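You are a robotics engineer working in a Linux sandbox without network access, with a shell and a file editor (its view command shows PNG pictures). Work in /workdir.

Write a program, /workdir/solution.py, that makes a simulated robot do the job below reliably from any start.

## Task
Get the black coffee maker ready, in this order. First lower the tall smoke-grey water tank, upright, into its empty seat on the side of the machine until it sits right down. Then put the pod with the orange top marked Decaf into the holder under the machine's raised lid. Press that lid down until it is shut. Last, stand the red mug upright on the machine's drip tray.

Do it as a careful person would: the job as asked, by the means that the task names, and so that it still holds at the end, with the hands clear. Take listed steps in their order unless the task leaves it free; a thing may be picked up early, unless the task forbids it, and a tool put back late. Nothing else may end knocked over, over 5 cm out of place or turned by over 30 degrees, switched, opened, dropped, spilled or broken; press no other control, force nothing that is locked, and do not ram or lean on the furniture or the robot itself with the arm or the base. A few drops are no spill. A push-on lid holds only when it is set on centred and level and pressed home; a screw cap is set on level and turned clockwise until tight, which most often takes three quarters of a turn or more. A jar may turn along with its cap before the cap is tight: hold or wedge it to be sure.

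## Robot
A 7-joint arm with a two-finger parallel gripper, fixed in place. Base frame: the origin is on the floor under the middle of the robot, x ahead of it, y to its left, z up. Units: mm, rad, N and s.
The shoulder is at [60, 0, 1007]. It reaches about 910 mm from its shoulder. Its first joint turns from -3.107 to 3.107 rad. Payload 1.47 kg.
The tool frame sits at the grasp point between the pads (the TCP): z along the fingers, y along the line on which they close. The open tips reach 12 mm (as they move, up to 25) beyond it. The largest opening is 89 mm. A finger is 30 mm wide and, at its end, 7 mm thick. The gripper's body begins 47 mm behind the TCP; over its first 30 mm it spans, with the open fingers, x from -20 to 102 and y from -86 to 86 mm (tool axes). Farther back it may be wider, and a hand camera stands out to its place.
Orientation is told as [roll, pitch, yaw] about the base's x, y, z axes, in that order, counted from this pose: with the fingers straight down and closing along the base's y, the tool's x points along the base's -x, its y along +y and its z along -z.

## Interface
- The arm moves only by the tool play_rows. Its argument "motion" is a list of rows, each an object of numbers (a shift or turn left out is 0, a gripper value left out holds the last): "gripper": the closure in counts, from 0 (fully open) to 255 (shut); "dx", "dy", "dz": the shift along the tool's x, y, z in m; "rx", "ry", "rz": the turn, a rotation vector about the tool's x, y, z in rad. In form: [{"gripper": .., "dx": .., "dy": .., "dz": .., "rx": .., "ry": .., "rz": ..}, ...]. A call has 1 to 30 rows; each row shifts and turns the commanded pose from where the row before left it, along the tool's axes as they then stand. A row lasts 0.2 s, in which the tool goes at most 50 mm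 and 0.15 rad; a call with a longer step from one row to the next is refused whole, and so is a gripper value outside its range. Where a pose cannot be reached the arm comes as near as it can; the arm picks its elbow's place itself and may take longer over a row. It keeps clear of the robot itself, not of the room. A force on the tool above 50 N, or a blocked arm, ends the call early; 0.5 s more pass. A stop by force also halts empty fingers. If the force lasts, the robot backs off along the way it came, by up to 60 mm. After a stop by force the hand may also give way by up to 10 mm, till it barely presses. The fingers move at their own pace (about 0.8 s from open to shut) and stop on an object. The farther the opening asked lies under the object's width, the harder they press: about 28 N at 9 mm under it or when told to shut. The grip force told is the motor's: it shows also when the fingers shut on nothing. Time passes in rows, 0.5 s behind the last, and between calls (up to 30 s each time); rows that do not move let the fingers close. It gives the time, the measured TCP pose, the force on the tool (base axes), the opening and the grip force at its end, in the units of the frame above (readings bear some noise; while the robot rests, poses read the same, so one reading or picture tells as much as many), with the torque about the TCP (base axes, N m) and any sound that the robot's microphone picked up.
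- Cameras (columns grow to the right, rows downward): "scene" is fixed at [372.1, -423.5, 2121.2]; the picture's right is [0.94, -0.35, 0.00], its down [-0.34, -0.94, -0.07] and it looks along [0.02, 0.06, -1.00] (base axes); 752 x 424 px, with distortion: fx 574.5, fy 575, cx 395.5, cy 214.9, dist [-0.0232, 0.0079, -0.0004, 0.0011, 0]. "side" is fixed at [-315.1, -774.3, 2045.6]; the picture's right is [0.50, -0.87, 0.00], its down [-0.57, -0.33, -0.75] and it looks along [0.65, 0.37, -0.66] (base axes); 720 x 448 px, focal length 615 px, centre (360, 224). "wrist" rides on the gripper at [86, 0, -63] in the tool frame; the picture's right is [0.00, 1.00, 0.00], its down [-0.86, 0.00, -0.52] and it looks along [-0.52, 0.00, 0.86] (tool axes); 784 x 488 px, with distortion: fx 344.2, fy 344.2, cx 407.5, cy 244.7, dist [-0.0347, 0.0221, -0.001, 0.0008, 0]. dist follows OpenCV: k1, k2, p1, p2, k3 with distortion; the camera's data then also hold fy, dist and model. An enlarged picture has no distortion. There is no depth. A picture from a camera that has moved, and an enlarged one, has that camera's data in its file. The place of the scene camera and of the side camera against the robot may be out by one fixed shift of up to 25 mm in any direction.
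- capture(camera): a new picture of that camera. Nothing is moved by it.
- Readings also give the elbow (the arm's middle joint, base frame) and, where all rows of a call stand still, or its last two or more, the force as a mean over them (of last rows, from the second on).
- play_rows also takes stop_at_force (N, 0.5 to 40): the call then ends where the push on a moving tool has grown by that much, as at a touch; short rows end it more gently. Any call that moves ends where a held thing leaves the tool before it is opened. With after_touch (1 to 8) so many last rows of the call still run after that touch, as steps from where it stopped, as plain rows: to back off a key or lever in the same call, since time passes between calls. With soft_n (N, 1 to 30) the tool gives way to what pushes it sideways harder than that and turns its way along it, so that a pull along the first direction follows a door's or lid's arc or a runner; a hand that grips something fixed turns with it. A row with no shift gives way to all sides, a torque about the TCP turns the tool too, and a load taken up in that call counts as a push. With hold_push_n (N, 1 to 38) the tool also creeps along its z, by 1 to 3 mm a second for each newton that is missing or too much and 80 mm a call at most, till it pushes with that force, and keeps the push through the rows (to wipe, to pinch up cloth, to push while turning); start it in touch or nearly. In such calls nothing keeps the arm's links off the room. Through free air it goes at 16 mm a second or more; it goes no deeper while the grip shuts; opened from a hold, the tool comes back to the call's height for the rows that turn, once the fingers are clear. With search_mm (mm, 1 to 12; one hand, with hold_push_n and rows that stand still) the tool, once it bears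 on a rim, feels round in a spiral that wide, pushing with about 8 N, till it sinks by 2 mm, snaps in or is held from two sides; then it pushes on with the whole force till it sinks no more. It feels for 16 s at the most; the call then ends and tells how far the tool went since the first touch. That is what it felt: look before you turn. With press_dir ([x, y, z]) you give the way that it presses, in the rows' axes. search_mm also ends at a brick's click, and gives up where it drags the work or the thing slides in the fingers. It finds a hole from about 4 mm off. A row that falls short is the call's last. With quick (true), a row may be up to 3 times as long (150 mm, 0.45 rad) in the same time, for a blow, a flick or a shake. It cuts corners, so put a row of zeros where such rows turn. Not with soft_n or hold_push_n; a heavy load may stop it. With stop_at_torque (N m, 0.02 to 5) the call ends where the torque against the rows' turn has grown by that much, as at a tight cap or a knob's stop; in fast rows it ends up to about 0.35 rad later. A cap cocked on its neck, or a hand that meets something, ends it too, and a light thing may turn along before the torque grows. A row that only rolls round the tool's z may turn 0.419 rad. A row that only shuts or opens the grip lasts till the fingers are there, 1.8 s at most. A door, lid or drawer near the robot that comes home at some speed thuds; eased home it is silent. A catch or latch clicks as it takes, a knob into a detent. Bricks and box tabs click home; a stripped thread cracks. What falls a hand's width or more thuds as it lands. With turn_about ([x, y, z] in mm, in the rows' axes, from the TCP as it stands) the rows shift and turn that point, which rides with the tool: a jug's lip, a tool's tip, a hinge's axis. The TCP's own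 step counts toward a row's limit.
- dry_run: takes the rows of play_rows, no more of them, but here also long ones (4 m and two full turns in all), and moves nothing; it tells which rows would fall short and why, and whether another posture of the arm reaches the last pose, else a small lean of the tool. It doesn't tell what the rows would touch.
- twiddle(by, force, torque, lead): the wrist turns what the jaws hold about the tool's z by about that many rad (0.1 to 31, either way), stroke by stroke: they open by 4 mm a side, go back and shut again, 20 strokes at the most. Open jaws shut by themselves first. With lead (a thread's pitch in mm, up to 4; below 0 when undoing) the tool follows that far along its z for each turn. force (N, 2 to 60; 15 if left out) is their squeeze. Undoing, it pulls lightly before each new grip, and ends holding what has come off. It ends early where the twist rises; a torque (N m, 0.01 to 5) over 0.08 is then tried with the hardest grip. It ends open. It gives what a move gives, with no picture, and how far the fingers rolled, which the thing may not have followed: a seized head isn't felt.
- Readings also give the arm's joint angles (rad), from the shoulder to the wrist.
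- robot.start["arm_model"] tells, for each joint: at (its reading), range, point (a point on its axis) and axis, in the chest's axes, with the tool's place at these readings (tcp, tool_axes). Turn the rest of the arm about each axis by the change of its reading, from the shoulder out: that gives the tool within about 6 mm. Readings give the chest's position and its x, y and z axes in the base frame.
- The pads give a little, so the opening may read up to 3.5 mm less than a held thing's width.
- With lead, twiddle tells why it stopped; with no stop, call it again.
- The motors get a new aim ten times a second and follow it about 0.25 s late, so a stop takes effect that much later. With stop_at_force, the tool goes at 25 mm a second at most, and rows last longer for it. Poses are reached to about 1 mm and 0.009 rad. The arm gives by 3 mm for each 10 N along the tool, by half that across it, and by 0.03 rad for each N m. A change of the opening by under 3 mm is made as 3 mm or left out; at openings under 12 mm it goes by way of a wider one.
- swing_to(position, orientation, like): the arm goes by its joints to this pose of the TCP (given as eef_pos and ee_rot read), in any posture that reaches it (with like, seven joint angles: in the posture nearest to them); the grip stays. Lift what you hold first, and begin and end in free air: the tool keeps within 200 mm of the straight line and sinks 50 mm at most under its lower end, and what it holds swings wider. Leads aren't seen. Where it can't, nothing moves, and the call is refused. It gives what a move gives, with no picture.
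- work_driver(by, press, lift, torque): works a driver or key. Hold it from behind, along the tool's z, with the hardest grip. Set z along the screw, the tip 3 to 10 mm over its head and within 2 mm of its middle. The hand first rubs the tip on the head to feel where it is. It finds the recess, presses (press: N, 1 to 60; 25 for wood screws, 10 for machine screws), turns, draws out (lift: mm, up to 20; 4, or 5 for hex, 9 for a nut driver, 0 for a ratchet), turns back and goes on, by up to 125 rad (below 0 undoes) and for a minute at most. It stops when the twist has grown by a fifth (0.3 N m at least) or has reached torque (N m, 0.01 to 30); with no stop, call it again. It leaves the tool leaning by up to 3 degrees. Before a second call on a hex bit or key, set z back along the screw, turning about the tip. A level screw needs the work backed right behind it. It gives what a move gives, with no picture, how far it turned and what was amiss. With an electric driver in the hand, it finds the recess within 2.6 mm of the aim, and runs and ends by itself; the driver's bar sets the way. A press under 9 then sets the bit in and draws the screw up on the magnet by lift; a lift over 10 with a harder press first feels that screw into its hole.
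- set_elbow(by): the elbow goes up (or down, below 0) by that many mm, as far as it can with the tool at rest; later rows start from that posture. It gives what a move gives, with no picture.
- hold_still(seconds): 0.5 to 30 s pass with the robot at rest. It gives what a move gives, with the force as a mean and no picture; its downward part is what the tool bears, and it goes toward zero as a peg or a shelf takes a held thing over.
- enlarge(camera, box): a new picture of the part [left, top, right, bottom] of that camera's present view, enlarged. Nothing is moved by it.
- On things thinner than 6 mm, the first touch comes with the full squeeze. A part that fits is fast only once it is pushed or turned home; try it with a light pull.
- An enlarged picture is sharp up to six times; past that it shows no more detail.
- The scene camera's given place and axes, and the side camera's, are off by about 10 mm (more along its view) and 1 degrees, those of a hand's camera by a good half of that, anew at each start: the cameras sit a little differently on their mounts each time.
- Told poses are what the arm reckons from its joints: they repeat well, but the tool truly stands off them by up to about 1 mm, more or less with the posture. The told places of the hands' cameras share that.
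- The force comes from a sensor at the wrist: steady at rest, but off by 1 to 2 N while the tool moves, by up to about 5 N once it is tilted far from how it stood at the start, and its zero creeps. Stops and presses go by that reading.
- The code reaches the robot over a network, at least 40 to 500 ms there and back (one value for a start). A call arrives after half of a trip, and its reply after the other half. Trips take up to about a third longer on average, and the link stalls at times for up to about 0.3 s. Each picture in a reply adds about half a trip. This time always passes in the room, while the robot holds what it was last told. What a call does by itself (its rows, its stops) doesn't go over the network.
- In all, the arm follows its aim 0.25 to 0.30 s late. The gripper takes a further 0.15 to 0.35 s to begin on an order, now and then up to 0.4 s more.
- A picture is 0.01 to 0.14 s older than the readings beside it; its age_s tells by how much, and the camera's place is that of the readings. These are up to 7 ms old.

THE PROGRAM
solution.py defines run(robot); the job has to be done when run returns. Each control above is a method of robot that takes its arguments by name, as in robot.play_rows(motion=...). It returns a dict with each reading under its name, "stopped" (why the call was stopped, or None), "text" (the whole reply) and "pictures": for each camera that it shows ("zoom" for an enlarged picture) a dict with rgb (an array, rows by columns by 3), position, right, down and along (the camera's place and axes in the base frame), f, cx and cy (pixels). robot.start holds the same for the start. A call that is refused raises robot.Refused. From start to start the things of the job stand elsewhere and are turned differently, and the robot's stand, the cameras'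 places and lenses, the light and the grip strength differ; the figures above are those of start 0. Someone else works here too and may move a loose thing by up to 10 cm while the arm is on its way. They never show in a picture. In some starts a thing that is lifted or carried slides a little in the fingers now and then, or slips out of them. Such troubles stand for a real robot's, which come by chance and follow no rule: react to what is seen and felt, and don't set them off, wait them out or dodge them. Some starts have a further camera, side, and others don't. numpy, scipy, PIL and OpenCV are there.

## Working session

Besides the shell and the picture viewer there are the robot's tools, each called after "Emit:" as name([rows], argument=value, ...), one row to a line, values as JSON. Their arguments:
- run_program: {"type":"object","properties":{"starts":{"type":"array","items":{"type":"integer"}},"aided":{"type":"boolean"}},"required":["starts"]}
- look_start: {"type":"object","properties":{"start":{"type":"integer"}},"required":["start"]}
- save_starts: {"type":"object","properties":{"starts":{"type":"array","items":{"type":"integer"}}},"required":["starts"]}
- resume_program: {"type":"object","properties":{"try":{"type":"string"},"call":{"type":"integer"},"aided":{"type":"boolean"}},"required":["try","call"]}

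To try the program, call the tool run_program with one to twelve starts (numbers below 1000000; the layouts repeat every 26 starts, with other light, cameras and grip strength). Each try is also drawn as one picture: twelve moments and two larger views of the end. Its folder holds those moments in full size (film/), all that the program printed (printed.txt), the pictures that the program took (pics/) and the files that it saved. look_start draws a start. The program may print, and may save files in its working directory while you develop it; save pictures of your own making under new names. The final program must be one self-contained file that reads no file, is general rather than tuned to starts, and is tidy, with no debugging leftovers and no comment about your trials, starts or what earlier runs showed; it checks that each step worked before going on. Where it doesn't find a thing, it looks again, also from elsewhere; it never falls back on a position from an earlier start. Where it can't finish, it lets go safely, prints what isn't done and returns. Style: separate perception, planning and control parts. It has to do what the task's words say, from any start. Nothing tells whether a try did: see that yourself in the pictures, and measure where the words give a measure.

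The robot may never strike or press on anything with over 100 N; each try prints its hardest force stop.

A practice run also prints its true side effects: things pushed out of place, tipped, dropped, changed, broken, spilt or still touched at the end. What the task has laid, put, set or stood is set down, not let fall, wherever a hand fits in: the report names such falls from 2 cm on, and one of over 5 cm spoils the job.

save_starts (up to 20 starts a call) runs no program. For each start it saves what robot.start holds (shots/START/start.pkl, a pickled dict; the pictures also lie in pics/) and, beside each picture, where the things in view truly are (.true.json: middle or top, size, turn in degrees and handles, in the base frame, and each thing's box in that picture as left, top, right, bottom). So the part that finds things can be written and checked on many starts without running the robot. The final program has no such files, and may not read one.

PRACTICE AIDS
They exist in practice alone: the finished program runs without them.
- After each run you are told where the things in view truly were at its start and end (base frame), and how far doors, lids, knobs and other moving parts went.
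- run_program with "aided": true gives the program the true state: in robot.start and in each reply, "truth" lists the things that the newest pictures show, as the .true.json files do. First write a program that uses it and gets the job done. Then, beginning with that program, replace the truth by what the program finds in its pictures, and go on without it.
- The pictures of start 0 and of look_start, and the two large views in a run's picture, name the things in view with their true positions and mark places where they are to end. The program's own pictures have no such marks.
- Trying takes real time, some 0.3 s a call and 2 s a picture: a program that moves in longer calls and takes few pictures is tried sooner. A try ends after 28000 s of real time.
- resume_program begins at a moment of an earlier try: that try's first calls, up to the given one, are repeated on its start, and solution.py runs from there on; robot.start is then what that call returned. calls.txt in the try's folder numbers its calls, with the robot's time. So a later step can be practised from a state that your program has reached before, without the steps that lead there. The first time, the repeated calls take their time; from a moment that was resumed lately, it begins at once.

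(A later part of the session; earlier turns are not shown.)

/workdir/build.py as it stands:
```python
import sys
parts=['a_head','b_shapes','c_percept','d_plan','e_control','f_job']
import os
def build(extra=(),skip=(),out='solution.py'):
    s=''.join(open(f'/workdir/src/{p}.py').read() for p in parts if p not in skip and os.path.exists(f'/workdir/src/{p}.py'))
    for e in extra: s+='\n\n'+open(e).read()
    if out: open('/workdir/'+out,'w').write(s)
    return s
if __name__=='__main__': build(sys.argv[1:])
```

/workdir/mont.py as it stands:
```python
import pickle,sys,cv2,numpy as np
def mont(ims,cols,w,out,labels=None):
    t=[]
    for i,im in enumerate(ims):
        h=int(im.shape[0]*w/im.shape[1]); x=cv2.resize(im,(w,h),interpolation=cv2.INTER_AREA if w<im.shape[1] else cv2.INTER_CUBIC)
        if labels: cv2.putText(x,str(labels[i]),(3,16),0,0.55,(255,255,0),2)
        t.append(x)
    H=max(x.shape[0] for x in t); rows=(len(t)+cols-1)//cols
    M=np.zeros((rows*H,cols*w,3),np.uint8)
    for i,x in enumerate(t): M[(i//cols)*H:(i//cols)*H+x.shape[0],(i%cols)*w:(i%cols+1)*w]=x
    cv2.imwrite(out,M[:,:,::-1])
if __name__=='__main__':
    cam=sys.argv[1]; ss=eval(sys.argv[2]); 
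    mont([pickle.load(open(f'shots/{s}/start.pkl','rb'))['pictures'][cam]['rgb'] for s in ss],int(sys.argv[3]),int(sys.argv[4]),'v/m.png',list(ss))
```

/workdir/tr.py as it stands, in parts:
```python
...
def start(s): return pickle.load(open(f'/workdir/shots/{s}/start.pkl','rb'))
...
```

```bash
cd /workdir; cat src/c_percept.py | tail -n +331; cat src/e_control.py
```

```text
def cup_edges(eye, step):
    """The outline of the pod's whole tapering cup."""
    foot, top = (level_edges((radius, radius), 2, z, step) for radius, z in ((POD_FOOT, 0), (POD_TOP, POD_HEIGHT)))
    facing = ((eye - top.points) * (top.outward - (0, 0, np.tan(np.radians(POD_TAPER))))).sum(1) > 0
    near = ((eye - foot.points) * (foot.outward - (0, 0, np.tan(np.radians(POD_TAPER))))).sum(1) > 0
    grazed = foot[near != np.roll(near, 1)]
    grazed.along = unit(grazed.outward * (POD_TOP - POD_RIM - POD_FOOT) + (0, 0, POD_HEIGHT))
    sides = [replace(grazed, points=grazed.points + up * grazed.along) for up in np.arange(1, POD_HEIGHT - 4, step)]
    edges = joined([top[facing != (eye[2] > POD_HEIGHT)], foot[near != (eye[2] < 0)], *sides])
    return replace(edges, outward=unit(edges.points - (0, 0, POD_HEIGHT / 2)))


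def mug_edges(eye, step):
    """The red body's outline, and where its rim meets the white inside."""
    far, _, _, sides = vessel_edges((MUG_RADIUS, MUG_RADIUS), 2, MUG_HEIGHT, eye, step)
    return joined([far, sides, level_edges((MUG_INSIDE, MUG_INSIDE), 2, MUG_HEIGHT, step, True)])


@dataclass(frozen=True)
class Looks:
    """How a thing shows in pictures: its shade, probes and yaws to scan for it with, its edges as seen from
    an eye, the shares of these that have to show where it is expected and elsewhere, and the play that it
    has in the fingers (turns and shifts)."""
    shade: str
    probes: list
    yaws: np.ndarray
    least_score: float
    edges: callable
    shares: tuple
    play: tuple


LOOKS = {
    "tank": Looks("grey", [("grey", 0.4, grid((-25, 0, 25), span(-68, 68, 34), (z,))) for z in (15, 90, 165)]
                  + [("grey edge", weight, oval(TANK_HALF + out, TANK_POWER, TANK_HEIGHT, 36)[0])
                     for weight, out in ((3.0, -2), (-1.0, 12))],
                  span(-90, 85, 5), 0.2, tank_edges, (0.35, 0.55), ((3, 1, 1), (1, 5, 5))),
    "pod": Looks("orange", [("orange", 1.0, np.r_[ring(9, POD_HEIGHT, 8), ring(16, POD_HEIGHT, 14)]),
                            ("orange", -1.0, ring(29, POD_HEIGHT, 20))],
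                 np.zeros(1), 0.3, pod_edges, (0.4, 0.6), ((5, 5, 0), (3, 3, 4))),
    "tipped pod": Looks("white or orange", [("white or orange", 1.0, np.r_[ring(6, 20, 6), ring(14, 20, 12)]),
                                            ("white", -1.0, ring(42, 20, 24))],
                        np.zeros(1), 0.45, cup_edges, (0.35, 0.6), None),
    "mug": Looks("red", [("red", 1.0, ring(MUG_RADIUS - 1.5, MUG_HEIGHT, 40)), ("red", -1.0, ring(29, MUG_HEIGHT, 20))],
                 np.zeros(1), 0.2, mug_edges, (0.3, 0.36), ((3, 3, 0), (3, 3, 4))),
}


def looks_of(thing, pose):
    return LOOKS["tipped pod" if is_tipped(thing, pose) else thing.name]


def thing_outlines(thing, pose, views, others, values):
    """A thing's outlines in these views. The unknowns are its turn and shift off a pose, about its top."""
    looks, outlines = looks_of(thing, pose), []
    for view in views:
        def frame(values, camera=inverse(view.pose)):
            return camera @ nudged(thing, pose, values)

        eye = inverse(frame(values))[:3, 3]
        edges = looks.edges(eye, 4 * np.linalg.norm(eye - (0, 0, thing.height)) / view.matrix[0, 0])
        covered = hidden(others + view.fingers, view.eye, apply(nudged(thing, pose, values), edges.points))
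        outlines.append(Outline(view, edges[~covered], looks.shade, frame))
    return outlines


def nudged(thing, pose, values):
    return pose @ shift(z=thing.height) @ twist(values) @ shift(z=-thing.height)


def fit_thing(thing, guess, views, others, degrees, mm):
    """A thing's pose, off the guess by about these turns and shifts in its own axes; the share of its outline
    that is then seen, and the number of points on that."""
    def outlines(values):
        return thing_outlines(thing, guess, views, others, values)

    spread = np.r_[np.radians(degrees), mm]
    top = apply(guess, (0, 0, thing.height))
    reach = np.ceil(2.5 * max(mm) * max(view.matrix[0, 0] / np.linalg.norm(view.eye - top) for view in views))
    values = seek(outlines, np.zeros(6), spread, np.clip(reach, 8, 60))
    values = seek(outlines, values, spread / 4, np.clip(reach // 4, 4, 15))
    values, share, count = fit(outlines, values, 0, spread, (4, 3))
    return nudged(thing, guess, values), share, count


def shows_white_cup(pose, view):
    """Tells whether the cup of a pod at this pose mostly shows white."""
    points = apply(pose, np.concatenate([ring(11, z, 10) for z in (6, 16, 26)]))
    return view.evidence("white", points[None]).mean() > 0.12


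def handle_yaw(pose, views, others, before):
    """The yaw at which a mug's handle shows red beside its body or else may be hidden, and whether that is sure:
    because it shows, or because it is hidden where it was before."""
    yaws = span(-180, 178, 2)
    bend = np.radians(span(15, 165, 7.5))
    handle = np.c_[MUG_RADIUS + 30 * np.sin(bend), 0 * bend, np.mean(HANDLE_Z) + 27 * np.cos(bend)]
    points = np.array([apply(stand(*pose[:3, 3], yaw), handle) for yaw in yaws])
    evidence = np.hstack([view.evidence("red", points) * ~hidden(others + view.fingers, view.eye, points)
                          * (line_gaps(view.eye, points, pose, MUG_HEIGHT) > MUG_RADIUS + 3) for view in views])
    blurs = [np.exp(-0.5 * (wrap(yaws - yaws[:, None]) / width) ** 2) for width in (3, 20)]
    sharp, wide = (evidence.sum(1) / (np.abs(evidence).sum(1) + 5) @ blur / blur.sum(0) for blur in blurs)
    if sharp.max() > 0.15:
        return yaws[sharp.argmax()], True
    if before is not None and sharp[np.abs(wrap(yaws - yaw_of(before))).argmin()] > -0.2:
        return yaw_of(before), True
    return yaws[wide.argmax()], False


def line_gaps(eye, points, pose, height):
    """How near lines from an eye through points come to the upright axis of a pose, between its foot and a height."""
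    eye, points = apply(inverse(pose), eye), apply(inverse(pose), points)
    ways = points - eye
    nearest = -(ways[..., :2] @ eye[:2]) / (ways[..., :2] ** 2).sum(-1)
    levels = np.sort([(z - eye[2]) / ways[..., 2] for z in (0, height)], axis=0)
    return np.linalg.norm(eye[:2] + ways[..., :2] * np.clip(nearest, *levels)[..., None], axis=-1)


class Sight:
    """Takes the pictures, and keeps what they show of the machine and the things in the world."""

    def __init__(self, robot, hand, world):
        self.robot, self.hand, self.world = robot, hand, world
        self.cameras = {"wrist": Camera(0.4, 3, 8), "scene": Camera(1, 15, 25), "side": Camera(1, 15, 25)}
        self.newest, self.brightest = None, 0

    def picture(self, camera):
        return self.robot.capture(camera=camera)["pictures"][camera]

    def above(self):
        return View(self.picture("scene"), self.cameras["scene"])

    def wrist(self):
        self.newest = self.picture("wrist")
        return self.hand_view(self.newest)

    def hand_view(self, picture):
        return View(picture, self.cameras["wrist"], inverse(self.hand.base) @ self.hand.tool, self.hand.width)

    # The machine

    def machine_roughly(self):
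        """The robot's base in the machine's frame, as a fixed camera sees it."""
        for name in ("scene", "side", "scene"):
            if name not in self.robot.start["pictures"]:
                continue
            view = View(self.picture(name), self.cameras[name])
            room = span(-900, 900, 10)
            pose, score = next(scan(view.evidence, MACHINE_PROBES, room, room, span(0, 355, 5)))
            if score > 0.5:
                view.camera.base = inverse(pose)
                self.register([view], (12, 12, 3, 0), 20)
                for camera in self.cameras.values():
                    camera.base = view.camera.base
                return view.camera.base
        raise Failed("the coffee maker is nowhere to be seen")

    def machine_closely(self, views):
        """The robot's base as these pictures from the hand show it, or None. The open fingers, which stay dark in
        all of them, tell how the camera sits."""
        camera = self.cameras["wrist"]
        self.brightest = np.maximum(self.brightest, self.newest["rgb"])
        fingers = self.hand_view(dict(self.newest, rgb=self.brightest))
        camera.error = np.zeros(6)
        for spread, reach in [(camera.spread * (0, 0, 0, 1.3, 1.3, 1.3), 45), (camera.spread / 3, 12)]:
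            camera.error = seek(lambda values: finger_outlines(fingers, values), camera.error, spread, reach)
        share = self.register(views, (25, 25, 2.5, 5), 60, fingers)
        if share > 0.42:
            return camera.base
        camera.base = self.hand.base
        return None

    def register(self, views, doubt, reach, fingers=None):
        """Fits a camera's place and the lid's angle to the machine's outline, and gives the share of it that is seen.
        The doubt is that of the base's shift and turn and of the lid."""
        camera, things = views[0].camera, self.world.things()

        def outlines(values):
            return [part for view in views for part in machine_outlines(view, things, values)]

        values = likely = np.r_[camera.error, 0, 0, 0, self.world.lid]
        values = seek(outlines, values, np.r_[np.zeros(6), doubt], reach)
        values = seek(outlines, values, np.r_[np.zeros(6), doubt] / 4, reach / 4)
        values, share, _ = fit(lambda values: outlines(values) + (finger_outlines(fingers, values) if fingers else []),
                               values, np.r_[np.zeros(9), likely[9]], np.r_[camera.spread, 30, 30, 3, doubt[3]], (6, 3))
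        camera.error, self.world.lid = values[:6], values[9]
        camera.base = stand(values[6], values[7], 0, values[8]) @ camera.base
        return share

    def lid_angle(self, view, latched):
        """The angle at which the lid's outline shows best. A latched lid is taken for shut unless it clearly shows
        at another angle."""
        def seen(angle):
            outline = machine_outlines(view, self.world.things(), np.r_[view.camera.error, 0, 0, 0, angle])[1:]
            _, strengths, _ = probed(lambda _: outline, np.r_[view.camera.error, 0, 0, 0, angle], np.ones(10), 2.5)
            return (strengths.max(1) - 0.25).sum()

        best = max(span(0, LID_WIDEST, 1.25), key=seen)
        return 0.0 if latched and (best < 6 or seen(best) < seen(0) + 8) else best

    # The loose things

    def blinds(self, thing):
        """All that may hide a thing."""
        return MACHINE + lid_solids(self.world.lid) + self.world.things(but=thing)

    def fitted(self, thing, guess, views, expected):
        """The pose near a guess at which a thing fits the views best, and how well; None if too little of it shows."""
        yaw = 4 * (thing is TANK)
        degrees, mm = (1.5, 1.5, yaw), (4, 4, 3)
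        if rests_away_from_home(thing, guess):
            guess, degrees, mm = resting(thing, guess), (0, 0, yaw), (7, 7, 0)
        if is_tipped(thing, guess) and not is_upended(guess):
            side_on = ramp(min(abs(unit(view.eye - guess[:3, 3]) @ guess[:3, 2]) for view in views), 0.85, 0.6)
            leans = not rests_away_from_home(thing, guess)
            degrees, mm = (5 * leans * side_on, 9 * side_on, 0), (6, 1 + 3 * leans, 5)
        pose, share, count = fit_thing(thing, guess, views, self.blinds(thing), degrees, mm)
        enough = share >= looks_of(thing, guess).shares[0 if expected else 1] and count >= 10
        if is_tipped(thing, guess) and not expected:
            enough = enough and any(shows_white_cup(pose, view) for view in views)
        return (pose, share * count) if enough else (None, 0)

    def measure(self, thing, guess, views):
        return self.fitted(thing, guess, views, True)[0]

    def spots(self, thing, looks, view, most):
        """The likeliest upright poses on each surface at which a view shows something like this and there is room.
        Parts of a surface that are seen too flatly are left out."""
        blinds, fixed = self.blinds(thing) + view.fingers, without(MACHINE + KITCHEN, "counter")
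        for xs, ys, z in SURFACES:
            def evidence(shade, points):
                steep = np.linalg.norm(points[..., :2] - view.eye[:2], axis=-1) < 2.5 * (view.eye[2] - z)
                points = points + (0, 0, z)
                return view.evidence(shade, points) * (steep & ~hidden(blinds, view.eye, points))

            places = itertools.islice(scan(evidence, looks.probes, span(*xs, 4), span(*ys, 4), looks.yaws), 12)
            yield from [raised(pose, z) for pose, score in places if score > looks.least_score and
                        room_round(placed(raised(pose, z + 10)[None], balls(thing.skin, 0)), fixed)[0] > -8][:most]

    def find(self, thing, views):
        """Seeks a thing at its home, on the counter and on the tray; the pod, if it stands nowhere, tipped too."""
        fits = [self.fitted(thing, guess, [view], False)
                for view in views for guess in [*self.spots(thing, LOOKS[thing.name], view, 12), thing.home]]
        if thing is POD and all(pose is None for pose, _ in fits):
            fits += [self.fitted(POD, guess, [view], False) for view in views
                     for spot in self.spots(POD, LOOKS["tipped pod"], view, 2) for guess in ways_to_fall(*spot[:3, 3])]
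        return max(fits, key=lambda entry: entry[1])[0]

    def keep(self, thing, pose, views):
        """Puts a pose into the world. False if the views leave it open where the mug's handle is."""
        sure = True
        if thing is MUG:
            yaw, sure = handle_yaw(pose, views, self.blinds(MUG), self.world.poses.get(MUG.name))
            pose = pose @ turn("z", yaw - yaw_of(pose))
        self.world.poses[thing.name] = pose
        return sure

    def update_from_above(self, things):
        """Takes from the ceiling camera the poses of those things that were unknown or have been moved."""
        view = self.above()
        for thing in things:
            pose, known = self.find(thing, [view]), self.world.poses.get(thing.name)
            if pose is not None and rests_away_from_home(thing, pose) and (known is None or gap(known, pose)[0] > 25):
                self.keep(thing, pose, [view])

    def update(self, thing, views):
        """Measures a thing in pictures from the hand's camera, or seeks it there. False if they don't show it."""
        known = self.world.poses.get(thing.name)
        pose = None if known is None else self.fitted(thing, known, views, False)[0]
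        if pose is None:
            pose = self.find(thing, views)
        return pose is not None and self.keep(thing, pose, views)

    def in_hand(self, thing, guess):
        """The pose of a held thing: the guess if it is hidden, None if it doesn't show there. It is taken to have
        slid, or to lean too, only where that fits the picture clearly better."""
        view, blinds = self.wrist(), self.blinds(thing)
        top = thing.skin[thing.skin[:, 2] == thing.height]
        if hidden(blinds, view.eye, apply(guess, top)).mean() > 0.2:
            return guess
        degrees, mm = np.array(LOOKS[thing.name].play)
        fits = [(fit_thing(thing, guess, [view], blinds, degrees * lean, mm * slide), favour)
                for lean, slide, favour in [(0.1, 0.2, 1.1), (0.1, 1, 1.06), (1, 1, 1)]]
        (pose, share, count), _ = max(fits, key=lambda entry: entry[0][2] * entry[1])
        return pose if share >= LOOKS[thing.name].shares[0] and count >= 40 else None


# ======================================================================================================
# Control
# ======================================================================================================

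FINGERS_DOWN = np.diag([-1.0, 1.0, -1.0])


class Control:
    """Moves the hand in the machine's frame and keeps the newest readings."""

    ROW_KEYS = ("dx", "dy", "dz", "rx", "ry", "rz")

    def __init__(self, robot):
        self.robot = robot
        self.base = np.eye(4)
        self.reading = robot.start
        self.clicked = False

    @property
    def tool(self):
        pose = shift(*self.reading["eef_pos"])
        pose[:3, :3] = Rotation.from_euler("xyz", self.reading["ee_rot"]).as_matrix() @ FINGERS_DOWN
        return self.base @ pose

    @property
    def joints(self):
        return np.array(self.reading["joint angles"])

    @property
    def force(self):
        return self.base[:3, :3] @ self.reading["force"]

    @property
    def width(self):
        return self.reading["gripper_width"]

    @property
    def stopped(self):
        return self.reading["stopped"]

    def rows(self, poses):
        rows = []
        for a, b in zip(poses, poses[1:]):
            step = inverse(a) @ b
            values = np.r_[step[:3, 3] / 1000, Rotation.from_matrix(step[:3, :3]).as_rotvec()]
            rows.append(dict(zip(self.ROW_KEYS, values.tolist())))
        return rows

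    def play(self, poses, **options):
        """Leads the tool through poses, one a row. False if the robot stopped on the way."""
        rows = self.rows([self.tool, *poses])
        for first in range(0, len(rows), 30):
            self.reading = self.robot.play_rows(motion=rows[first:first + 30], **options)
            self.clicked |= "click" in str(self.reading.get("heard"))
            if self.stopped:
                return False
        return True

    def line(self, goal, speed=120.0, **options):
        """A straight move that starts and ends gently."""
        distance, degrees = gap(self.tool, goal)
        count = int(np.ceil(1.3 * max(distance / (0.2 * speed), degrees / min(6.0, 0.05 * speed), 0.5)))
        pace = np.minimum(np.minimum(np.arange(1, count + 1), np.arange(count, 0, -1)), 1 + count / 6)
        fine = interpolate([self.tool, goal], max(distance, 0.01) / 400, max(degrees, 0.01) / 400)
        return self.play(fine[np.round(np.cumsum(pace) / pace.sum() * (len(fine) - 1)).astype(int)], **options)

    def settle(self, goal, leeway=0.6):
        """Takes out what is left between the tool and its goal."""
        for _ in range(2):
            distance, degrees = gap(self.tool, goal)
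            if distance < leeway and degrees < leeway / 3:
                break
            self.line(goal, 60)

    def grip(self, opening):
        counts = float(np.clip(255 * (1 - opening / FULL_OPENING), 0, 255))
        self.reading = self.robot.play_rows(motion=[{"gripper": round(counts)}])

    def keep_hold(self):
        """Shuts the fingers fully if they press on nothing."""
        if self.reading["grasp_force"] < 8:
            self.grip(0)

    def swing(self, joints, tool):
        """Goes by the joints to a posture in which the tool has this pose. False if that is refused."""
        pose = inverse(self.base) @ tool
        try:
            self.reading = self.robot.swing_to(
                position=pose[:3, 3].tolist(), like=joints.tolist(),
                orientation=Rotation.from_matrix(pose[:3, :3] @ FINGERS_DOWN).as_euler("xyz").tolist())
        except self.robot.Refused:
            return False
        return True
```

```bash
cd /workdir; cat > devres.py <<'E'
_run1=run
def run(robot):
    print('keys',[k for k in robot.start if k not in('pictures','text')][:30])
    robot.start.setdefault('pictures',{}).setdefault('scene',0)
    _run1(robot)
E
python3 build.py dev.py devdrop0.py devres.py; sed -n 215,226p runs/043_start9/calls.txt | cut -c1-200; cat runs/043_start9/printed.txt | tail -20
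```

```text
215 385.9 s play_rows
216 389.6 s play_rows
217 393.2 s play_rows
218 393.6 s capture
219 395.1 s capture
220 398.2 s play_rows
221 400.5 s play_rows
222 401.0 s capture
223 403.5 s play_rows
224 405.3 s swing_to
225 407.1 s swing_to
226 408.8 s swing_to
The pod is not where it was; looking again.
  t571.6 pic76 update pod None
 located in 3 pics (array([ -75.3, -121.8,  934.4]), 82, -101) true [ -77. -122.  936.] 180 -54
pod:top c16 h78 d83 [ -71.2 -100.4  931.2]
  t612.8 pic80 check_place pod None
  t612.8 pic80 update pod None
The pod is not where it was; looking again.
  t632.1 pic83 update pod None
 located in 3 pics (array([ -75.6, -120.8,  934.3]), 82, -100) true [ -77. -122.  936.] 180 -54
pod:side c19 h80 d86 [-71.8 -99.3 931.1]
  t678.1 pic86 check_place pod None
  t678.1 pic86 update pod None
The pod is not where it was; looking again.
  t708.8 pic89 update pod None
  t715.7 pic90 update pod None
  t722.6 pic91 update pod None
  t729.5 pic92 update pod None
  t738.6 pic93 update pod None
 located in 6 pics None true [ -77. -122.  936.] 180 -54
Stopped: the pod is nowhere to be seen. Not done: the pod is not in the holder; the lid is not shut; the mug is not on the drip tray.
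```

Emit:
resume_program(try="043_start9", call=221, aided=true)

```text
start 9: the program ran to its end; ended at 561 s after 82 calls; force stops 0; side effects: none; picture: runs/048_start9/film.png
truly, at the start (base frame, mm): water tank middle [120.0, 490.0, 1040.0], turned 0.0 degrees; water tank seat top [112.0, 722.0, 935.0], turned 0.0 degrees; coffee pod middle [239.0, 434.0, 936.0], turned -161.0 degrees; pod holder top [230.0, 565.0, 1130.0], turned 0.0 degrees; pod lid middle [230.0, 587.0, 1240.0], turned to 61.9 degrees (shut 0.0, open 75.0); mug middle [458.0, 550.0, 963.0], turned -100.0 degrees; drip tray top [230.0, 565.0, 935.0], turned 0.0 degrees
truly, at the end (base frame, mm): water tank middle [113.0, 723.0, 1060.0], turned -1.0 degrees; coffee pod middle [229.0, 564.0, 1151.0], turned 67.0 degrees; pod holder top [230.0, 565.0, 1130.0], turned 0.0 degrees; pod lid middle [230.0, 587.0, 1239.0], turned to 61.8 degrees (shut 0.0, open 75.0); mug middle [458.0, 550.0, 963.0], turned -100.0 degrees; drip tray top [230.0, 565.0, 935.0], turned 0.0 degrees; small cup button middle [195.0, 705.0, 1212.0], slid to -0.0 (shut 0.0, open 2.0); large cup button middle [265.0, 705.0, 1212.0], slid to -0.0 (shut 0.0, open 2.0); pod coffee maker middle [191.0, 655.0, 1062.0], turned 0.0 degrees; coffee maker power button middle [230.0, 765.0, 1212.0], slid to -0.0 (shut 0.0, open 2.0); coffee pod box middle [437.0, 725.0, 1035.0], turned 90.0 degrees; radio power button middle [455.0, 796.0, 1257.0], slid to -0.0 (shut 0.0, open 2.0); disc tray middle [350.0, 858.0, 1252.0], slid to 0.0 (shut 0.0, open 135.0); coffee pod middle [487.0, 674.0, 940.0], turned 90.0 degrees
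truly, parts that move: pod lid turns from 0 (shut) to 75 (open) degrees: 61.9 at the start, 61.8 to 61.9 on the way, 61.8 at the end; small cup button slides from 0 (shut) to 2 (open) mm: -0 at the start, -0 to -0 on the way, -0 at the end; large cup button slides from 0 (shut) to 2 (open) mm: -0 at the start, -0 to -0 on the way, -0 at the end; coffee maker power button slides from 0 (shut) to 2 (open) mm: -0 at the start, -0 to -0 on the way, -0 at the end; coffee drawer slides from 0 (shut) to 444 (open) mm: 0 at the start, 0 to 0 on the way, 0 at the end; radio power button slides from 0 (shut) to 2 (open) mm: -0 at the start, -0 to -0 on the way, -0 at the end; disc tray slides from 0 (shut) to 135 (open) mm: 0 at the start, 0 to 0 on the way, 0 at the end; disc play button slides from 0 (shut) to 2 (open) mm: -0 at the start, -0 to -0 on the way, -0 at the end
keys ['stopped', 't', 'eef_pos', 'ee_rot', 'force', 'wrist_torque', 'gripper_width', 'grasp_force', 'joint angles', 'elbow', "joints allow a turn about the tool's z of", 'chest position', 'chest axes', 'truth', 'arm_model']
base error [ 0.6 -0. ] 0.21 t 425.8
pod:*cup c12 h30 d68 [ -76.3 -122.4  958.7]
  squeeze 13.4 41.8
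  t 474.6 STOP stopped in row 1: the held thing left the tool; the commanded pose is now the measured one None [  32.7 -147.6  980. ] 49.7 [ 0.6 -0.5  0.3]
The pod slipped out; looking again.
 located in 2 pics (array([   2.4, -154.2,  934.9]), 82, 140) true [   2. -154.  934.] 82 71
pod:side c13 h-37 d86 [  19.1 -168.2  931.6]
Stopped: practice over. Not done: the lid is not shut; the mug is not on the drip tray.
```

View /workdir/runs/048_start9/film.png

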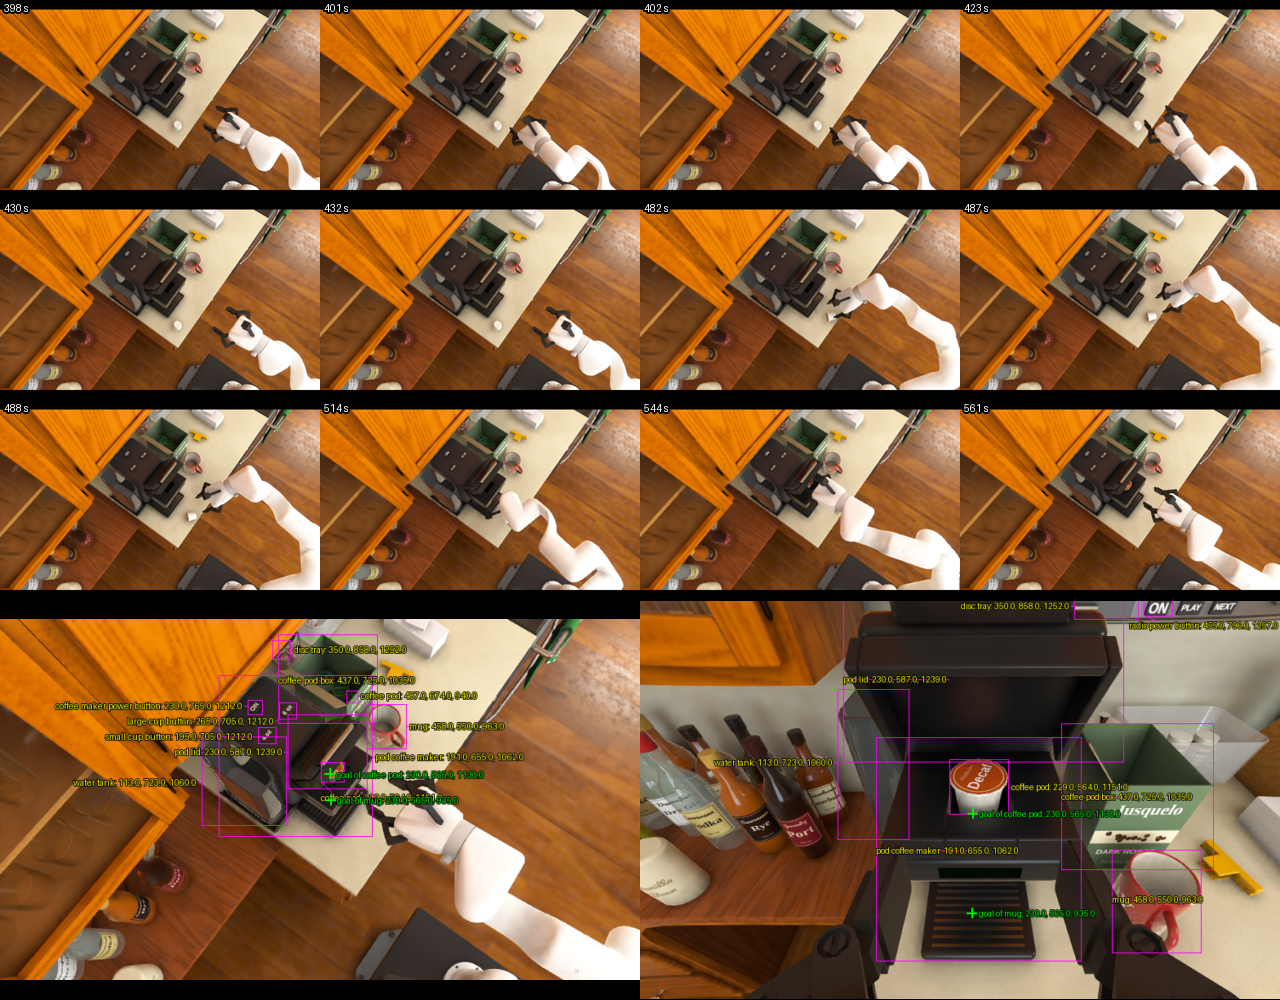

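```bash
cd /workdir; cat runs/048_start9/calls.txt | tail -84 | awk '{printf "%s:%s:%s ",$1,$2,$4}'; ls runs/048_start9/pics | head -40; cat pv.py
```

```text
220:398.2:play_rows 221:400.5:play_rows 222:401.0:capture 223:401.9:capture 224:405.1:play_rows 225:409.1:play_rows 226:409.6:capture 227:411.8:play_rows 228:414.7:play_rows 229:415.2:capture 230:417.1:play_rows 231:420.5:play_rows 232:421.0:capture 233:423.3:play_rows 234:425.8:play_rows 235:426.2:capture 236:430.1:capture 237:431.7:capture 238:439.5:play_rows 239:446.0:play_rows 240:447.2:play_rows 241:448.6:play_rows 242:449.1:capture 243:450.8:play_rows 244:452.0:play_rows 245:453.2:play_rows 246:453.6:capture 247:456.6:play_rows 248:457.9:play_rows 249:459.0:play_rows 250:459.4:capture 251:461.3:play_rows 252:463.4:play_rows 253:463.8:capture 254:465.3:play_rows 255:471.6:play_rows 256:472.1:capture 257:473.6:play_rows 258:474.6:play_rows 259:475.8:play_rows 260:477.5:play_rows 261:479.6:play_rows 262:482.0:play_rows 263:484.4:play_rows 264:486.4:play_rows 265:486.9:capture 266:488.4:capture 267:491.6:play_rows 268:496.6:play_rows 269:497.0:capture 270:500.4:play_rows 271:505.4:play_rows 272:506.8:play_rows 273:509.3:play_rows 274:509.8:capture 275:511.6:play_rows 276:512.9:play_rows 277:514.1:play_rows 278:514.6:capture 279:517.4:play_rows 280:518.6:play_rows 281:519.8:play_rows 282:520.2:capture 283:523.1:play_rows 284:524.3:play_rows 285:524.8:capture 286:531.5:play_rows 287:532.0:capture 288:533.5:play_rows 289:537.9:play_rows 290:538.4:capture 291:543.8:play_rows 292:544.3:capture 293:545.8:play_rows 294:547.0:play_rows 295:548.2:play_rows 296:549.4:play_rows 297:552.3:play_rows 298:552.7:capture 299:554.8:play_rows 300:556.6:play_rows 301:558.2:play_rows 302:558.7:capture 303:560.8:play_rows 263_scene.json
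263_scene.png
264_scene.json
264_scene.png
267_wrist.json
267_wrist.png
270_wrist.json
270_wrist.png
273_wrist.json
273_wrist.png
277_wrist.json
277_wrist.png
278_scene.json
278_scene.png
279_scene.json
279_scene.png
284_wrist.json
284_wrist.png
288_wrist.json
288_wrist.png
293_wrist.json
293_wrist.png
296_wrist.json
296_wrist.png
299_wrist.json
299_wrist.png
309_scene.json
309_scene.png
310_scene.json
310_scene.png
313_wrist.json
313_wrist.png
318_wrist.json
318_wrist.png
323_wrist.json
323_wrist.png
327_wrist.json
327_wrist.png
330_wrist.json
330_wrist.png
import glob,cv2,json,sys,numpy as np
from mont import mont
def listing(run):
    caps=[l.split() for l in open(f'runs/{run}/calls.txt') if 'capture' in l]
    fs=sorted(f for f in glob.glob(f'runs/{run}/pics/*.png') if '/000_' not in f)
    return [(int(c[0]),float(c[1]),f) for c,f in zip(caps,fs)]
if __name__=='__main__':
    L=listing(sys.argv[1])
    if len(sys.argv)==2: print(' '.join(f'{c}:{t:.0f}{"S" if "scene" in f else ""}' for c,t,f in L))
    else:
        a,b=eval(sys.argv[2]);L=[x for x in L if a<=x[0]<=b and 'wrist' in x[2]]
        mont([cv2.imread(f)[:,:,::-1].copy() for c,t,f in L],int(sys.argv[3]),int(sys.argv[4]),'v/m.png',[f'{c} t{t:.0f}' for c,t,f in L])
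```

```bash
cd /workdir; python3 pv.py 048_start9; python3 - <<'E'
import cv2,glob
from mont import mont
fs=['runs/048_start9/pics/%d_wrist.png'%i for i in (293,296,299,313)]
mont([cv2.imread(f)[:,:,::-1].copy() for f in fs],2,560,'v/m.png',[f[-13:] for f in fs])
E
```

```text
1:0S 2:1S 5:10 8:16 13:24 16:29 17:31S 22:40S 24:43 26:46 28:50 31:54 35:58 37:62S 39:67S 41:69 46:77 51:87 52:88 68:126 70:128 74:133 78:138 92:168 93:169
```

View /workdir/v/m.png

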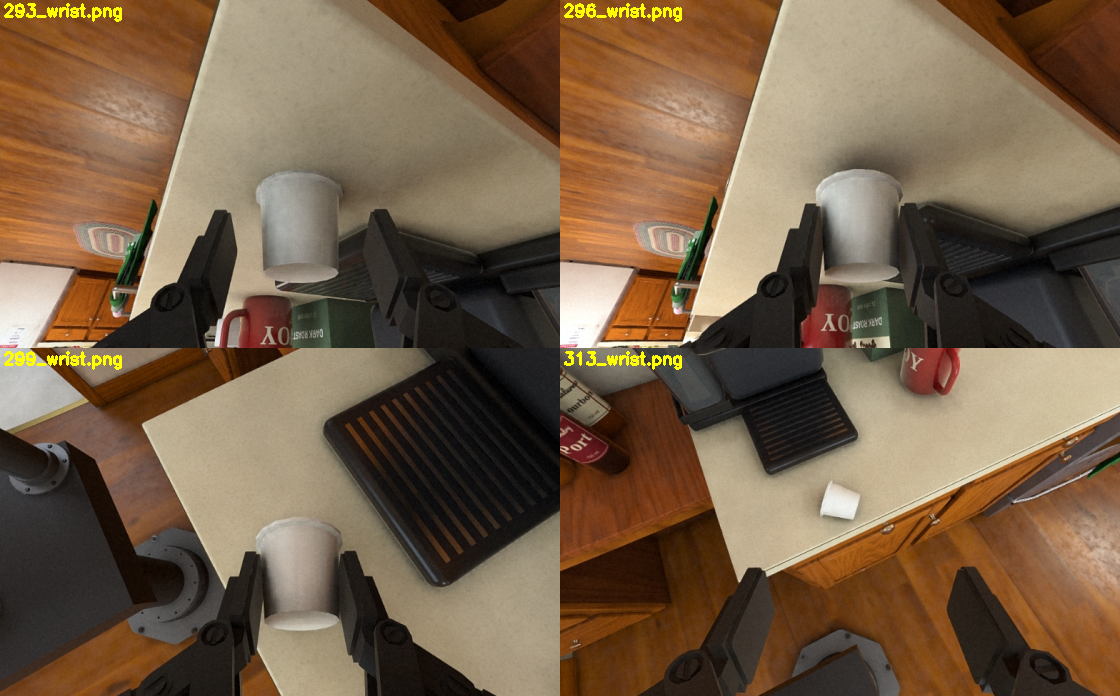

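```bash
cd /workdir; sed -n 140,152p runs/043_start6/calls.txt | tr '\n' ';'; echo; grep -n "DROP\|located" runs/043_start6/printed.txt | head; grep -n "DROP\|located" runs/043_start0/printed.txt | head -20;  sed -n 580,598p runs/043_start0/calls.txt | tr '\n' ';'
```

```text
140 213.6 s capture;141 216.2 s play_rows;142 218.2 s swing_to;143 219.9 s swing_to;144 221.6 s swing_to;145 222.7 s play_rows;146 224.3 s play_rows;147 224.5 s capture;148 227.4 s play_rows;149 227.7 s capture;150 230.0 s play_rows;151 231.4 s swing_to;152 232.4 s play_rows;
8: located in 2 pics (array([234.4,  12.1, 937. ]), 0, 0) true [234.1  12.  936. ] 0 -55
11:DROP from 90 dir -41
14: located in 2 pics (array([-10.2, -86.9, 936.7]), 82, 92) true [-13.4 -88.4 942. ] 48 -16
16: located in 2 pics (array([ -9.5, -84.4, 935.5]), 82, 91) true [-13.4 -88.4 942. ] 48 -16
4:DROP from 49 dir -68
6: located in 2 pics (array([  24.1, -161.3,  934.3]), 82, -70) true [  24. -160.  934.] 82 -138
8:DROP from 110 dir 64
11: located in 2 pics (array([114.9, -96.2, 935.1]), 82, 46) true [116. -90. 936.] 180 124
16: located in 2 pics (array([113.8, -94. , 935.4]), 82, 57) true [116. -90. 936.] 180 124
22: located in 3 pics (array([117.6, -88.7, 935. ]), 82, -135) true [116. -90. 936.] 180 124
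27: located in 2 pics (array([119.4, -93.3, 933.6]), 82, -110) true [116. -90. 936.] 180 124
28: located in 2 pics (array([116.1, -91.9, 934.1]), 82, -126) true [116. -90. 936.] 180 124
34: located in 3 pics (array([117.8, -89.7, 934.9]), 82, -137) true [116. -90. 936.] 180 124
40: located in 3 pics (array([116.6, -89.6, 935.1]), 82, -135) true [116. -90. 936.] 180 124
45: located in 2 pics (array([114.6, -92.5, 934. ]), 82, -127) true [116. -90. 936.] 180 124
51: located in 3 pics (array([117. , -90.4, 935.3]), 82, -137) true [116. -90. 936.] 180 124
58: located in 3 pics (array([112.8, -94.6, 934.6]), 82, 62) true [116. -90. 936.] 180 124
64: located in 3 pics (array([116.4, -90.5, 935. ]), 82, -133) true [116. -90. 936.] 180 124
70: located in 3 pics (array([112.9, -92.8, 934.9]), 82, 51) true [116. -90. 936.] 180 124
76: located in 3 pics (array([116.7, -88.9, 935.2]), 82, -121) true [116. -90. 936.] 180 124
82: located in 3 pics (array([116.3, -89.4, 935.1]), 82, -135) true [116. -90. 936.] 180 124
88: located in 3 pics (array([117.3, -90.4, 935.1]), 82, -135) true [116. -90. 936.] 180 124
93: located in 2 pics (array([118.9, -90.6, 934.3]), 82, -140) true [116. -90. 936.] 180 124
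99: located in 3 pics (array([117.2, -90.1, 935.1]), 82, -135) true [116. -90. 936.] 180 124
580 864.0 s play_rows;581 864.9 s play_rows;582 865.0 s capture;583 866.2 s capture;584 869.1 s play_rows;585 869.2 s capture;586 871.9 s play_rows;587 878.5 s play_rows;588 881.0 s play_rows;589 881.1 s capture;590 883.3 s play_rows;591 884.9 s play_rows;592 885.0 s capture;593 888.8 s play_rows;594 891.2 s swing_to;595 892.7 s swing_to;596 893.9 s swing_to;597 895.6 s swing_to;598 897.4 s swing_to;
```

Emit:
resume_program(try="043_start6", call=146, aided=true)

```text
start 6: the program ran to its end; ended at 353 s after 82 calls; force stops 0; side effects: none; picture: runs/049_start6/film.png
truly, at the start (base frame, mm): water tank middle [562.0, -63.0, 1040.0], turned -134.0 degrees; water tank seat top [731.0, 148.0, 935.0], turned -45.0 degrees; coffee pod middle [819.0, -191.0, 936.0], turned -102.0 degrees; pod holder top [704.0, -46.0, 1130.0], turned -45.0 degrees; pod lid middle [719.0, -31.0, 1240.0], turned to 61.9 degrees (shut 0.0, open 75.0); mug middle [775.0, -322.0, 963.0], turned 52.0 degrees; drip tray top [704.0, -46.0, 935.0], turned -45.0 degrees
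truly, at the end (base frame, mm): water tank middle [732.0, 148.0, 1060.0], turned -45.0 degrees; coffee pod middle [706.0, -45.0, 1151.0], turned -81.0 degrees; pod holder top [704.0, -46.0, 1130.0], turned -45.0 degrees; pod lid middle [719.0, -31.0, 1240.0], turned to 61.8 degrees (shut 0.0, open 75.0); mug middle [775.0, -322.0, 963.0], turned 52.0 degrees; drip tray top [704.0, -46.0, 935.0], turned -45.0 degrees; large cup button middle [827.0, 28.0, 1212.0], slid to -0.0 (shut 0.0, open 2.0); small cup button middle [778.0, 78.0, 1212.0], slid to -0.0 (shut 0.0, open 2.0); pod coffee maker middle [739.0, 46.0, 1062.0], turned -45.0 degrees; coffee maker power button middle [845.0, 95.0, 1212.0], slid to -0.0 (shut 0.0, open 2.0); coffee pod box middle [963.0, -79.0, 1035.0], turned 45.0 degrees; radio power button middle [1026.0, -42.0, 1257.0], slid to -0.0 (shut 0.0, open 2.0); disc tray middle [996.0, 77.0, 1252.0], slid to 0.0 (shut 0.0, open 135.0); coffee pod middle [960.0, -76.0, 940.0], turned -155.0 degrees
truly, parts that move: pod lid turns from 0 (shut) to 75 (open) degrees: 61.9 at the start, 61.8 to 61.9 on the way, 61.8 at the end; small cup button slides from 0 (shut) to 2 (open) mm: -0 at the start, -0 to -0 on the way, -0 at the end; large cup button slides from 0 (shut) to 2 (open) mm: -0 at the start, -0 to -0 on the way, -0 at the end; coffee maker power button slides from 0 (shut) to 2 (open) mm: -0 at the start, -0 to -0 on the way, -0 at the end; radio power button slides from 0 (shut) to 2 (open) mm: -0 at the start, -0 to -0 on the way, -0 at the end; disc tray slides from 0 (shut) to 135 (open) mm: 0 at the start, 0 to 0 on the way, 0 at the end; coffee drawer slides from 0 (shut) to 444 (open) mm: 0 at the start, 0 to 0 on the way,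 0 at the end; disc play button slides from 0 (shut) to 2 (open) mm: -0 at the start, -0 to -0 on the way, -0 at the end
keys ['stopped', 't', 'eef_pos', 'ee_rot', 'force', 'wrist_torque', 'gripper_width', 'grasp_force', 'joint angles', 'elbow', "joints allow a turn about the tool's z of", 'chest position', 'chest axes', 'truth', 'arm_model']
  swing off [0.13, -0.79, -0.33, 2.27, 0.28, 0.57, -0.57] [-0.27, -0.72, -0.09, 2.23, 0.7, 0.7, -0.87] None
base error [ 0.6 -0.6] -0.01 t 258.5
pod:*side c11 h101 d41 [  -6.6 -105.6  932.1]
pod:side c13 h-60 d86 [ -87.6 -157.8  932.8]
  t337.8 pic22 slid pod [ 0.6 -2.3 -1.7] 3.5 at [   1.3   -6.7 1162.8]
  t345.3 pic23 slid pod [-0.1 -0.9  3.7] 0.6 at [  -0.1   -3.7 1141. ]
Stopped: practice over. Not done: the lid is not shut; the mug is not on the drip tray.
```

Emit:
resume_program(try="043_start0", call=591, aided=true)

```text
start 0: the program ran to its end; ended at 1045 s after 115 calls; force stops 0; side effects: none; picture: runs/050_start0/film.png
truly, at the start (base frame, mm): water tank middle [490.0, -220.0, 1040.0], turned -90.0 degrees; water tank seat top [722.0, -212.0, 935.0], turned -90.0 degrees; coffee pod middle [460.0, -657.0, 936.0], turned 126.0 degrees; pod holder top [565.0, -330.0, 1130.0], turned -90.0 degrees; pod lid middle [587.0, -330.0, 1240.0], turned to 61.9 degrees (shut 0.0, open 75.0); mug middle [448.0, -528.0, 963.0], turned 135.0 degrees; drip tray top [565.0, -330.0, 935.0], turned -90.0 degrees
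truly, at the end (base frame, mm): water tank middle [724.0, -212.0, 1060.0], turned -90.0 degrees; coffee pod middle [566.0, -329.0, 1151.0], turned -127.0 degrees; pod holder top [565.0, -330.0, 1130.0], turned -90.0 degrees; pod lid middle [587.0, -330.0, 1240.0], turned to 61.8 degrees (shut 0.0, open 75.0); mug middle [448.0, -528.0, 963.0], turned 135.0 degrees; drip tray top [565.0, -330.0, 935.0], turned -90.0 degrees; large cup button middle [705.0, -365.0, 1212.0], slid to -0.0 (shut 0.0, open 2.0); small cup button middle [705.0, -295.0, 1212.0], slid to -0.0 (shut 0.0, open 2.0); pod coffee maker middle [655.0, -291.0, 1062.0], turned -90.0 degrees; coffee maker power button middle [765.0, -330.0, 1212.0], slid to -0.0 (shut 0.0, open 2.0); coffee pod middle [674.0, -533.0, 940.0], turned 120.0 degrees; coffee pod box middle [725.0, -537.0, 1035.0], turned 0.0 degrees; radio power button middle [796.0, -555.0, 1257.0], slid to -0.0 (shut 0.0, open 2.0); coffee pod middle [674.0, -587.0, 940.0], turned 0.0 degrees; disc tray middle [858.0, -450.0, 1252.0], slid to 0.0 (shut 0.0, open 135.0); coffee pod middle [725.0, -533.0, 940.0], turned 160.0 degrees
truly, parts that move: pod lid turns from 0 (shut) to 75 (open) degrees: 61.9 at the start, 61.8 to 61.9 on the way, 61.8 at the end; small cup button slides from 0 (shut) to 2 (open) mm: -0 at the start, -0 to -0 on the way, -0 at the end; coffee maker power button slides from 0 (shut) to 2 (open) mm: -0 at the start, -0 to -0 on the way, -0 at the end; large cup button slides from 0 (shut) to 2 (open) mm: -0 at the start, -0 to -0 on the way, -0 at the end; left dish cabinet door turns from 0 (shut) to 100 (open) degrees: 0 at the start, 0 to 0 on the way, 0 at the end; disc tray slides from 0 (shut) to 135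 (open) mm: 0 at the start, 0 to 0 on the way, 0 at the end; radio power button slides from 0 (shut) to 2 (open) mm: -0 at the start, -0 to -0 on the way, -0 at the end; chip clip jaw turns from 0 (shut) to 24 (open) degrees: -0 at the start, -0 to -0 on the way, -0 at the end
keys ['stopped', 't', 'eef_pos', 'ee_rot', 'force', 'wrist_torque', 'gripper_width', 'grasp_force', 'joint angles', 'elbow', "joints allow a turn about the tool's z of", 'chest position', 'chest axes', 'truth', 'arm_model']
base error [-0.5 -0. ] 0.19 t 922.0
pod:*cup c14 h-180 d85 [122.1 -88.7 958.7]
  squeeze 24.8 41.6
pod:*side c10 h123 d74 [  44.5 -165.8  931.2]
pod:side c14 h-29 d86 [  38.5 -151.3  931.6]
Stopped: practice over. Not done: the lid is not shut; the mug is not on the drip tray.
```

```bash
cd /workdir; cat fall.sh; time bash fall.sh 2>&1 | tail -30 | cut -c1-200
```

```text
export OMP_NUM_THREADS=1 OPENBLAS_NUM_THREADS=1
python3 fake.py "range(0,26,2)" > /tmp/fa.txt 2>&1 & python3 fake.py "range(1,26,2)" > /tmp/fb.txt 2>&1; wait
cat /tmp/fa.txt /tmp/fb.txt | grep -v "^press\|is ready" | sed 's/\[[^]]*915\. *\]//g' | awk '/^[0-9]/{print $0 " <- " a; a=""; next}{a=a $0 "|"}' | sort -n | sed "s/(5.9, 'palm t[0-9]* body[^)]*)//"
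0 (5.1, 'palm t73 body lid62 w22 [-150.  147. 1181.]') 107 181 swings 9 <- tank:wall c8 h90 d40|pod:top c11 h81 d18|mug:handle c5 h45 d30|
1 (5.1, 'palm t48 body lid62 w22 [-150.  147. 1181.]') 102 168 swings 10 <- tank:wall c8 h90 d40|pod:top c8 h89 d21|mug:body c6 h75 d8|
2 (5.1, 'palm t44 body lid62 w22 [-150.  147. 1181.]') 115 174 swings 1 <- tank:wall c9 h90 d40|pod:top c7 h82 d21|mug:*brim c8 h60 d12|mug:handle c4 h45 d30|
3 (5.1, 'palm t44 body lid62 w22 [-150.  147. 1181.]') 91 148 swings 0 <- tank:wall c9 h90 d40|pod:top c8 h66 d21|mug:body c6 h79 d8|
4 (5.1, 'palm t50 body lid62 w22 [-150.  147. 1181.]') 118 188 swings 4 <- tank:wall c8 h90 d40|pod:top c7 h79 d21|mug:*bar c15 h3 d25|mug:handle c4 h45 d30|
5 (5.1, 'palm t144 mug lid0 w89 [  87. -140.  971.]') 113 183 swings 0 <- tank:wall c8 h90 d40|pod:top c8 h79 d21|mug:*body c4 h44 d14|mug:body c5 h75 d8|
6 (5.1, 'palm t62 body lid62 w22 [-151.  147. 1181.]') 99 169 swings 0 <- tank:wall c14 h1 d40|pod:top c9 h48 d21|mug:body c6 h67 d8|
7 (5.1, 'palm t62 body lid62 w22 [-150.  147. 1181.]') 101 170 swings 3 <- tank:wall c8 h90 d40|pod:top c8 h88 d21|mug:body c5 h79 d8|
8 (5.1, 'palm t59 body lid62 w22 [-150.  147. 1181.]') 99 163 swings 2 <- tank:wall c8 h90 d40|pod:top c8 h87 d21|mug:handle c5 h62 d30|
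9 (5.1, 'palm t50 body lid62 w22 [-151.  147. 1181.]') 104 166 swings 9 <- tank:wall c14 h90 d40|pod:top c9 h109 d21|mug:handle c5 h80 d30|
10 (5.1, 'palm t52 body lid62 w22 [-150.  147. 1181.]') 95 156 swings 2 <- tank:wall c8 h90 d40|pod:top c8 h83 d21|mug:body c6 h46 d8|
11 (5.1, 'palm t61 body lid62 w22 [-150.  147. 1181.]') 122 196 swings 5 <- tank:wall c8 h90 d40|pod:top c8 h90 d21|mug:*brim c6 h78 d45|mug:handle c5 h60 d30|
12 (5.1, 'palm t47 body lid62 w22 [-150.  147. 1181.]') 92 148 swings 0 <- tank:wall c8 h90 d40|pod:top c8 h80 d18|mug:body c9 h80 d8|
13 (5.1, 'palm t50 body lid62 w22 [-150.  147. 1181.]') 93 157 swings 0 <- tank:wall c8 h90 d40|pod:top c8 h82 d21|mug:body c6 h67 d8|
14 (5.1, 'palm t48 body lid62 w22 [-150.  147. 1181.]') 94 156 swings 2 <- tank:wall c8 h90 d40|pod:top c8 h95 d21|mug:body c6 h105 d8|
15 (5.1, 'palm t50 body lid62 w22 [-150.  147. 1181.]') 129 207 swings 5 <- tank:wall c8 h90 d40|pod:top c8 h64 d21|mug:*brim c9 h70 d25|mug:handle c6 h45 d20|
16 (5.1, 'palm t61 body lid62 w22 [-150.  147. 1181.]') 102 170 swings 5 <- tank:wall c8 h90 d40|pod:top c8 h88 d21|mug:handle c5 h85 d30|
17 (5.1, 'palm t70 body lid62 w22 [-151.  147. 1181.]') 147 236 swings 9 <- tank:wall c11 h-8 d40|pod:*top c5 h41 d65|pod:top c8 h90 d21|mug:*brim c5 h14 d45|mug:handle c5 h45 d30|
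18 (5.1, 'palm t81 body lid62 w22 [-151.  147. 1181.]') 116 195 swings 15 <- tank:wall c20 h-6 d40|pod:top c9 h76 d21|mug:body c6 h67 d8|
19 (5.1, 'palm t50 body lid62 w22 [-150.  147. 1181.]') 113 183 swings 0 <- tank:wall c8 h90 d40|pod:top c8 h70 d21|mug:*brim c10 h29 d12|mug:handle c4 h45 d30|
20 (5.1, 'palm t55 body lid62 w22 [-150.  147. 1181.]') 100 163 swings 4 <- tank:wall c8 h90 d40|pod:top c8 h89 d21|mug:handle c5 h58 d30|
21 (5.1, 'palm t48 body lid62 w22 [-150.  147. 1181.]') 93 159 swings 0 <- tank:wall c8 h90 d40|pod:top c8 h83 d21|mug:body c6 h100 d8|
22 (5.1, 'palm t49 body lid62 w22 [-150.  147. 1181.]') 95 157 swings 0 <- tank:wall c7 h90 d40|pod:top c8 h77 d21|mug:body c5 h69 d8|
23 (5.1, 'palm t44 body lid62 w22 [-150.  147. 1181.]') 134 209 swings 4 <- tank:wall c9 h90 d40|pod:top c14 h39 d21|mug:*brim c12 h43 d12|mug:*brim c6 h90 d45|mug:handle c4 h60 d30|
24 (5.1, 'palm t58 body lid62 w22 [-150.  147. 1181.]') 103 171 swings 5 <- tank:wall c8 h90 d40|pod:top c8 h83 d21|mug:body c6 h60 d8|
25 (5.1, 'palm t58 body lid62 w22 [-150.  147. 1181.]') 128 202 swings 9 <- tank:wall c8 h90 d40|pod:top c8 h91 d18|mug:*brim c5 h66 d45|mug:handle c5 h75 d30|
real	2m54.150s
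user	5m3.995s
sys	0m0.296s
```

```bash
cd /workdir; python3 build.py; grep -n "pickle\|truth\|open(" solution.py; awk 'length>120{print FILENAME": "FNR}' solution.py; python3 - <<'E'
import ast,re,collections
s=open('solution.py').read()
t=ast.parse(s)
names=set()
for n in ast.walk(t):
    if isinstance(n,(ast.FunctionDef,ast.ClassDef)): names.add(n.name)
for n in t.body:
    if isinstance(n,ast.Assign):
        for x in ast.walk(n):
            if isinstance(x,ast.Name) and isinstance(x.ctx,ast.Store): names.add(x.id)
print([n for n in names if len(re.findall(r'\b'+n+r'\b',s))<2])
E
mkdir -p src_bak8; cp src/* src_bak8/; cp solution.py final_run051.py; wc -l solution.py
```

```text
['__getitem__']
2112 solution.py
```

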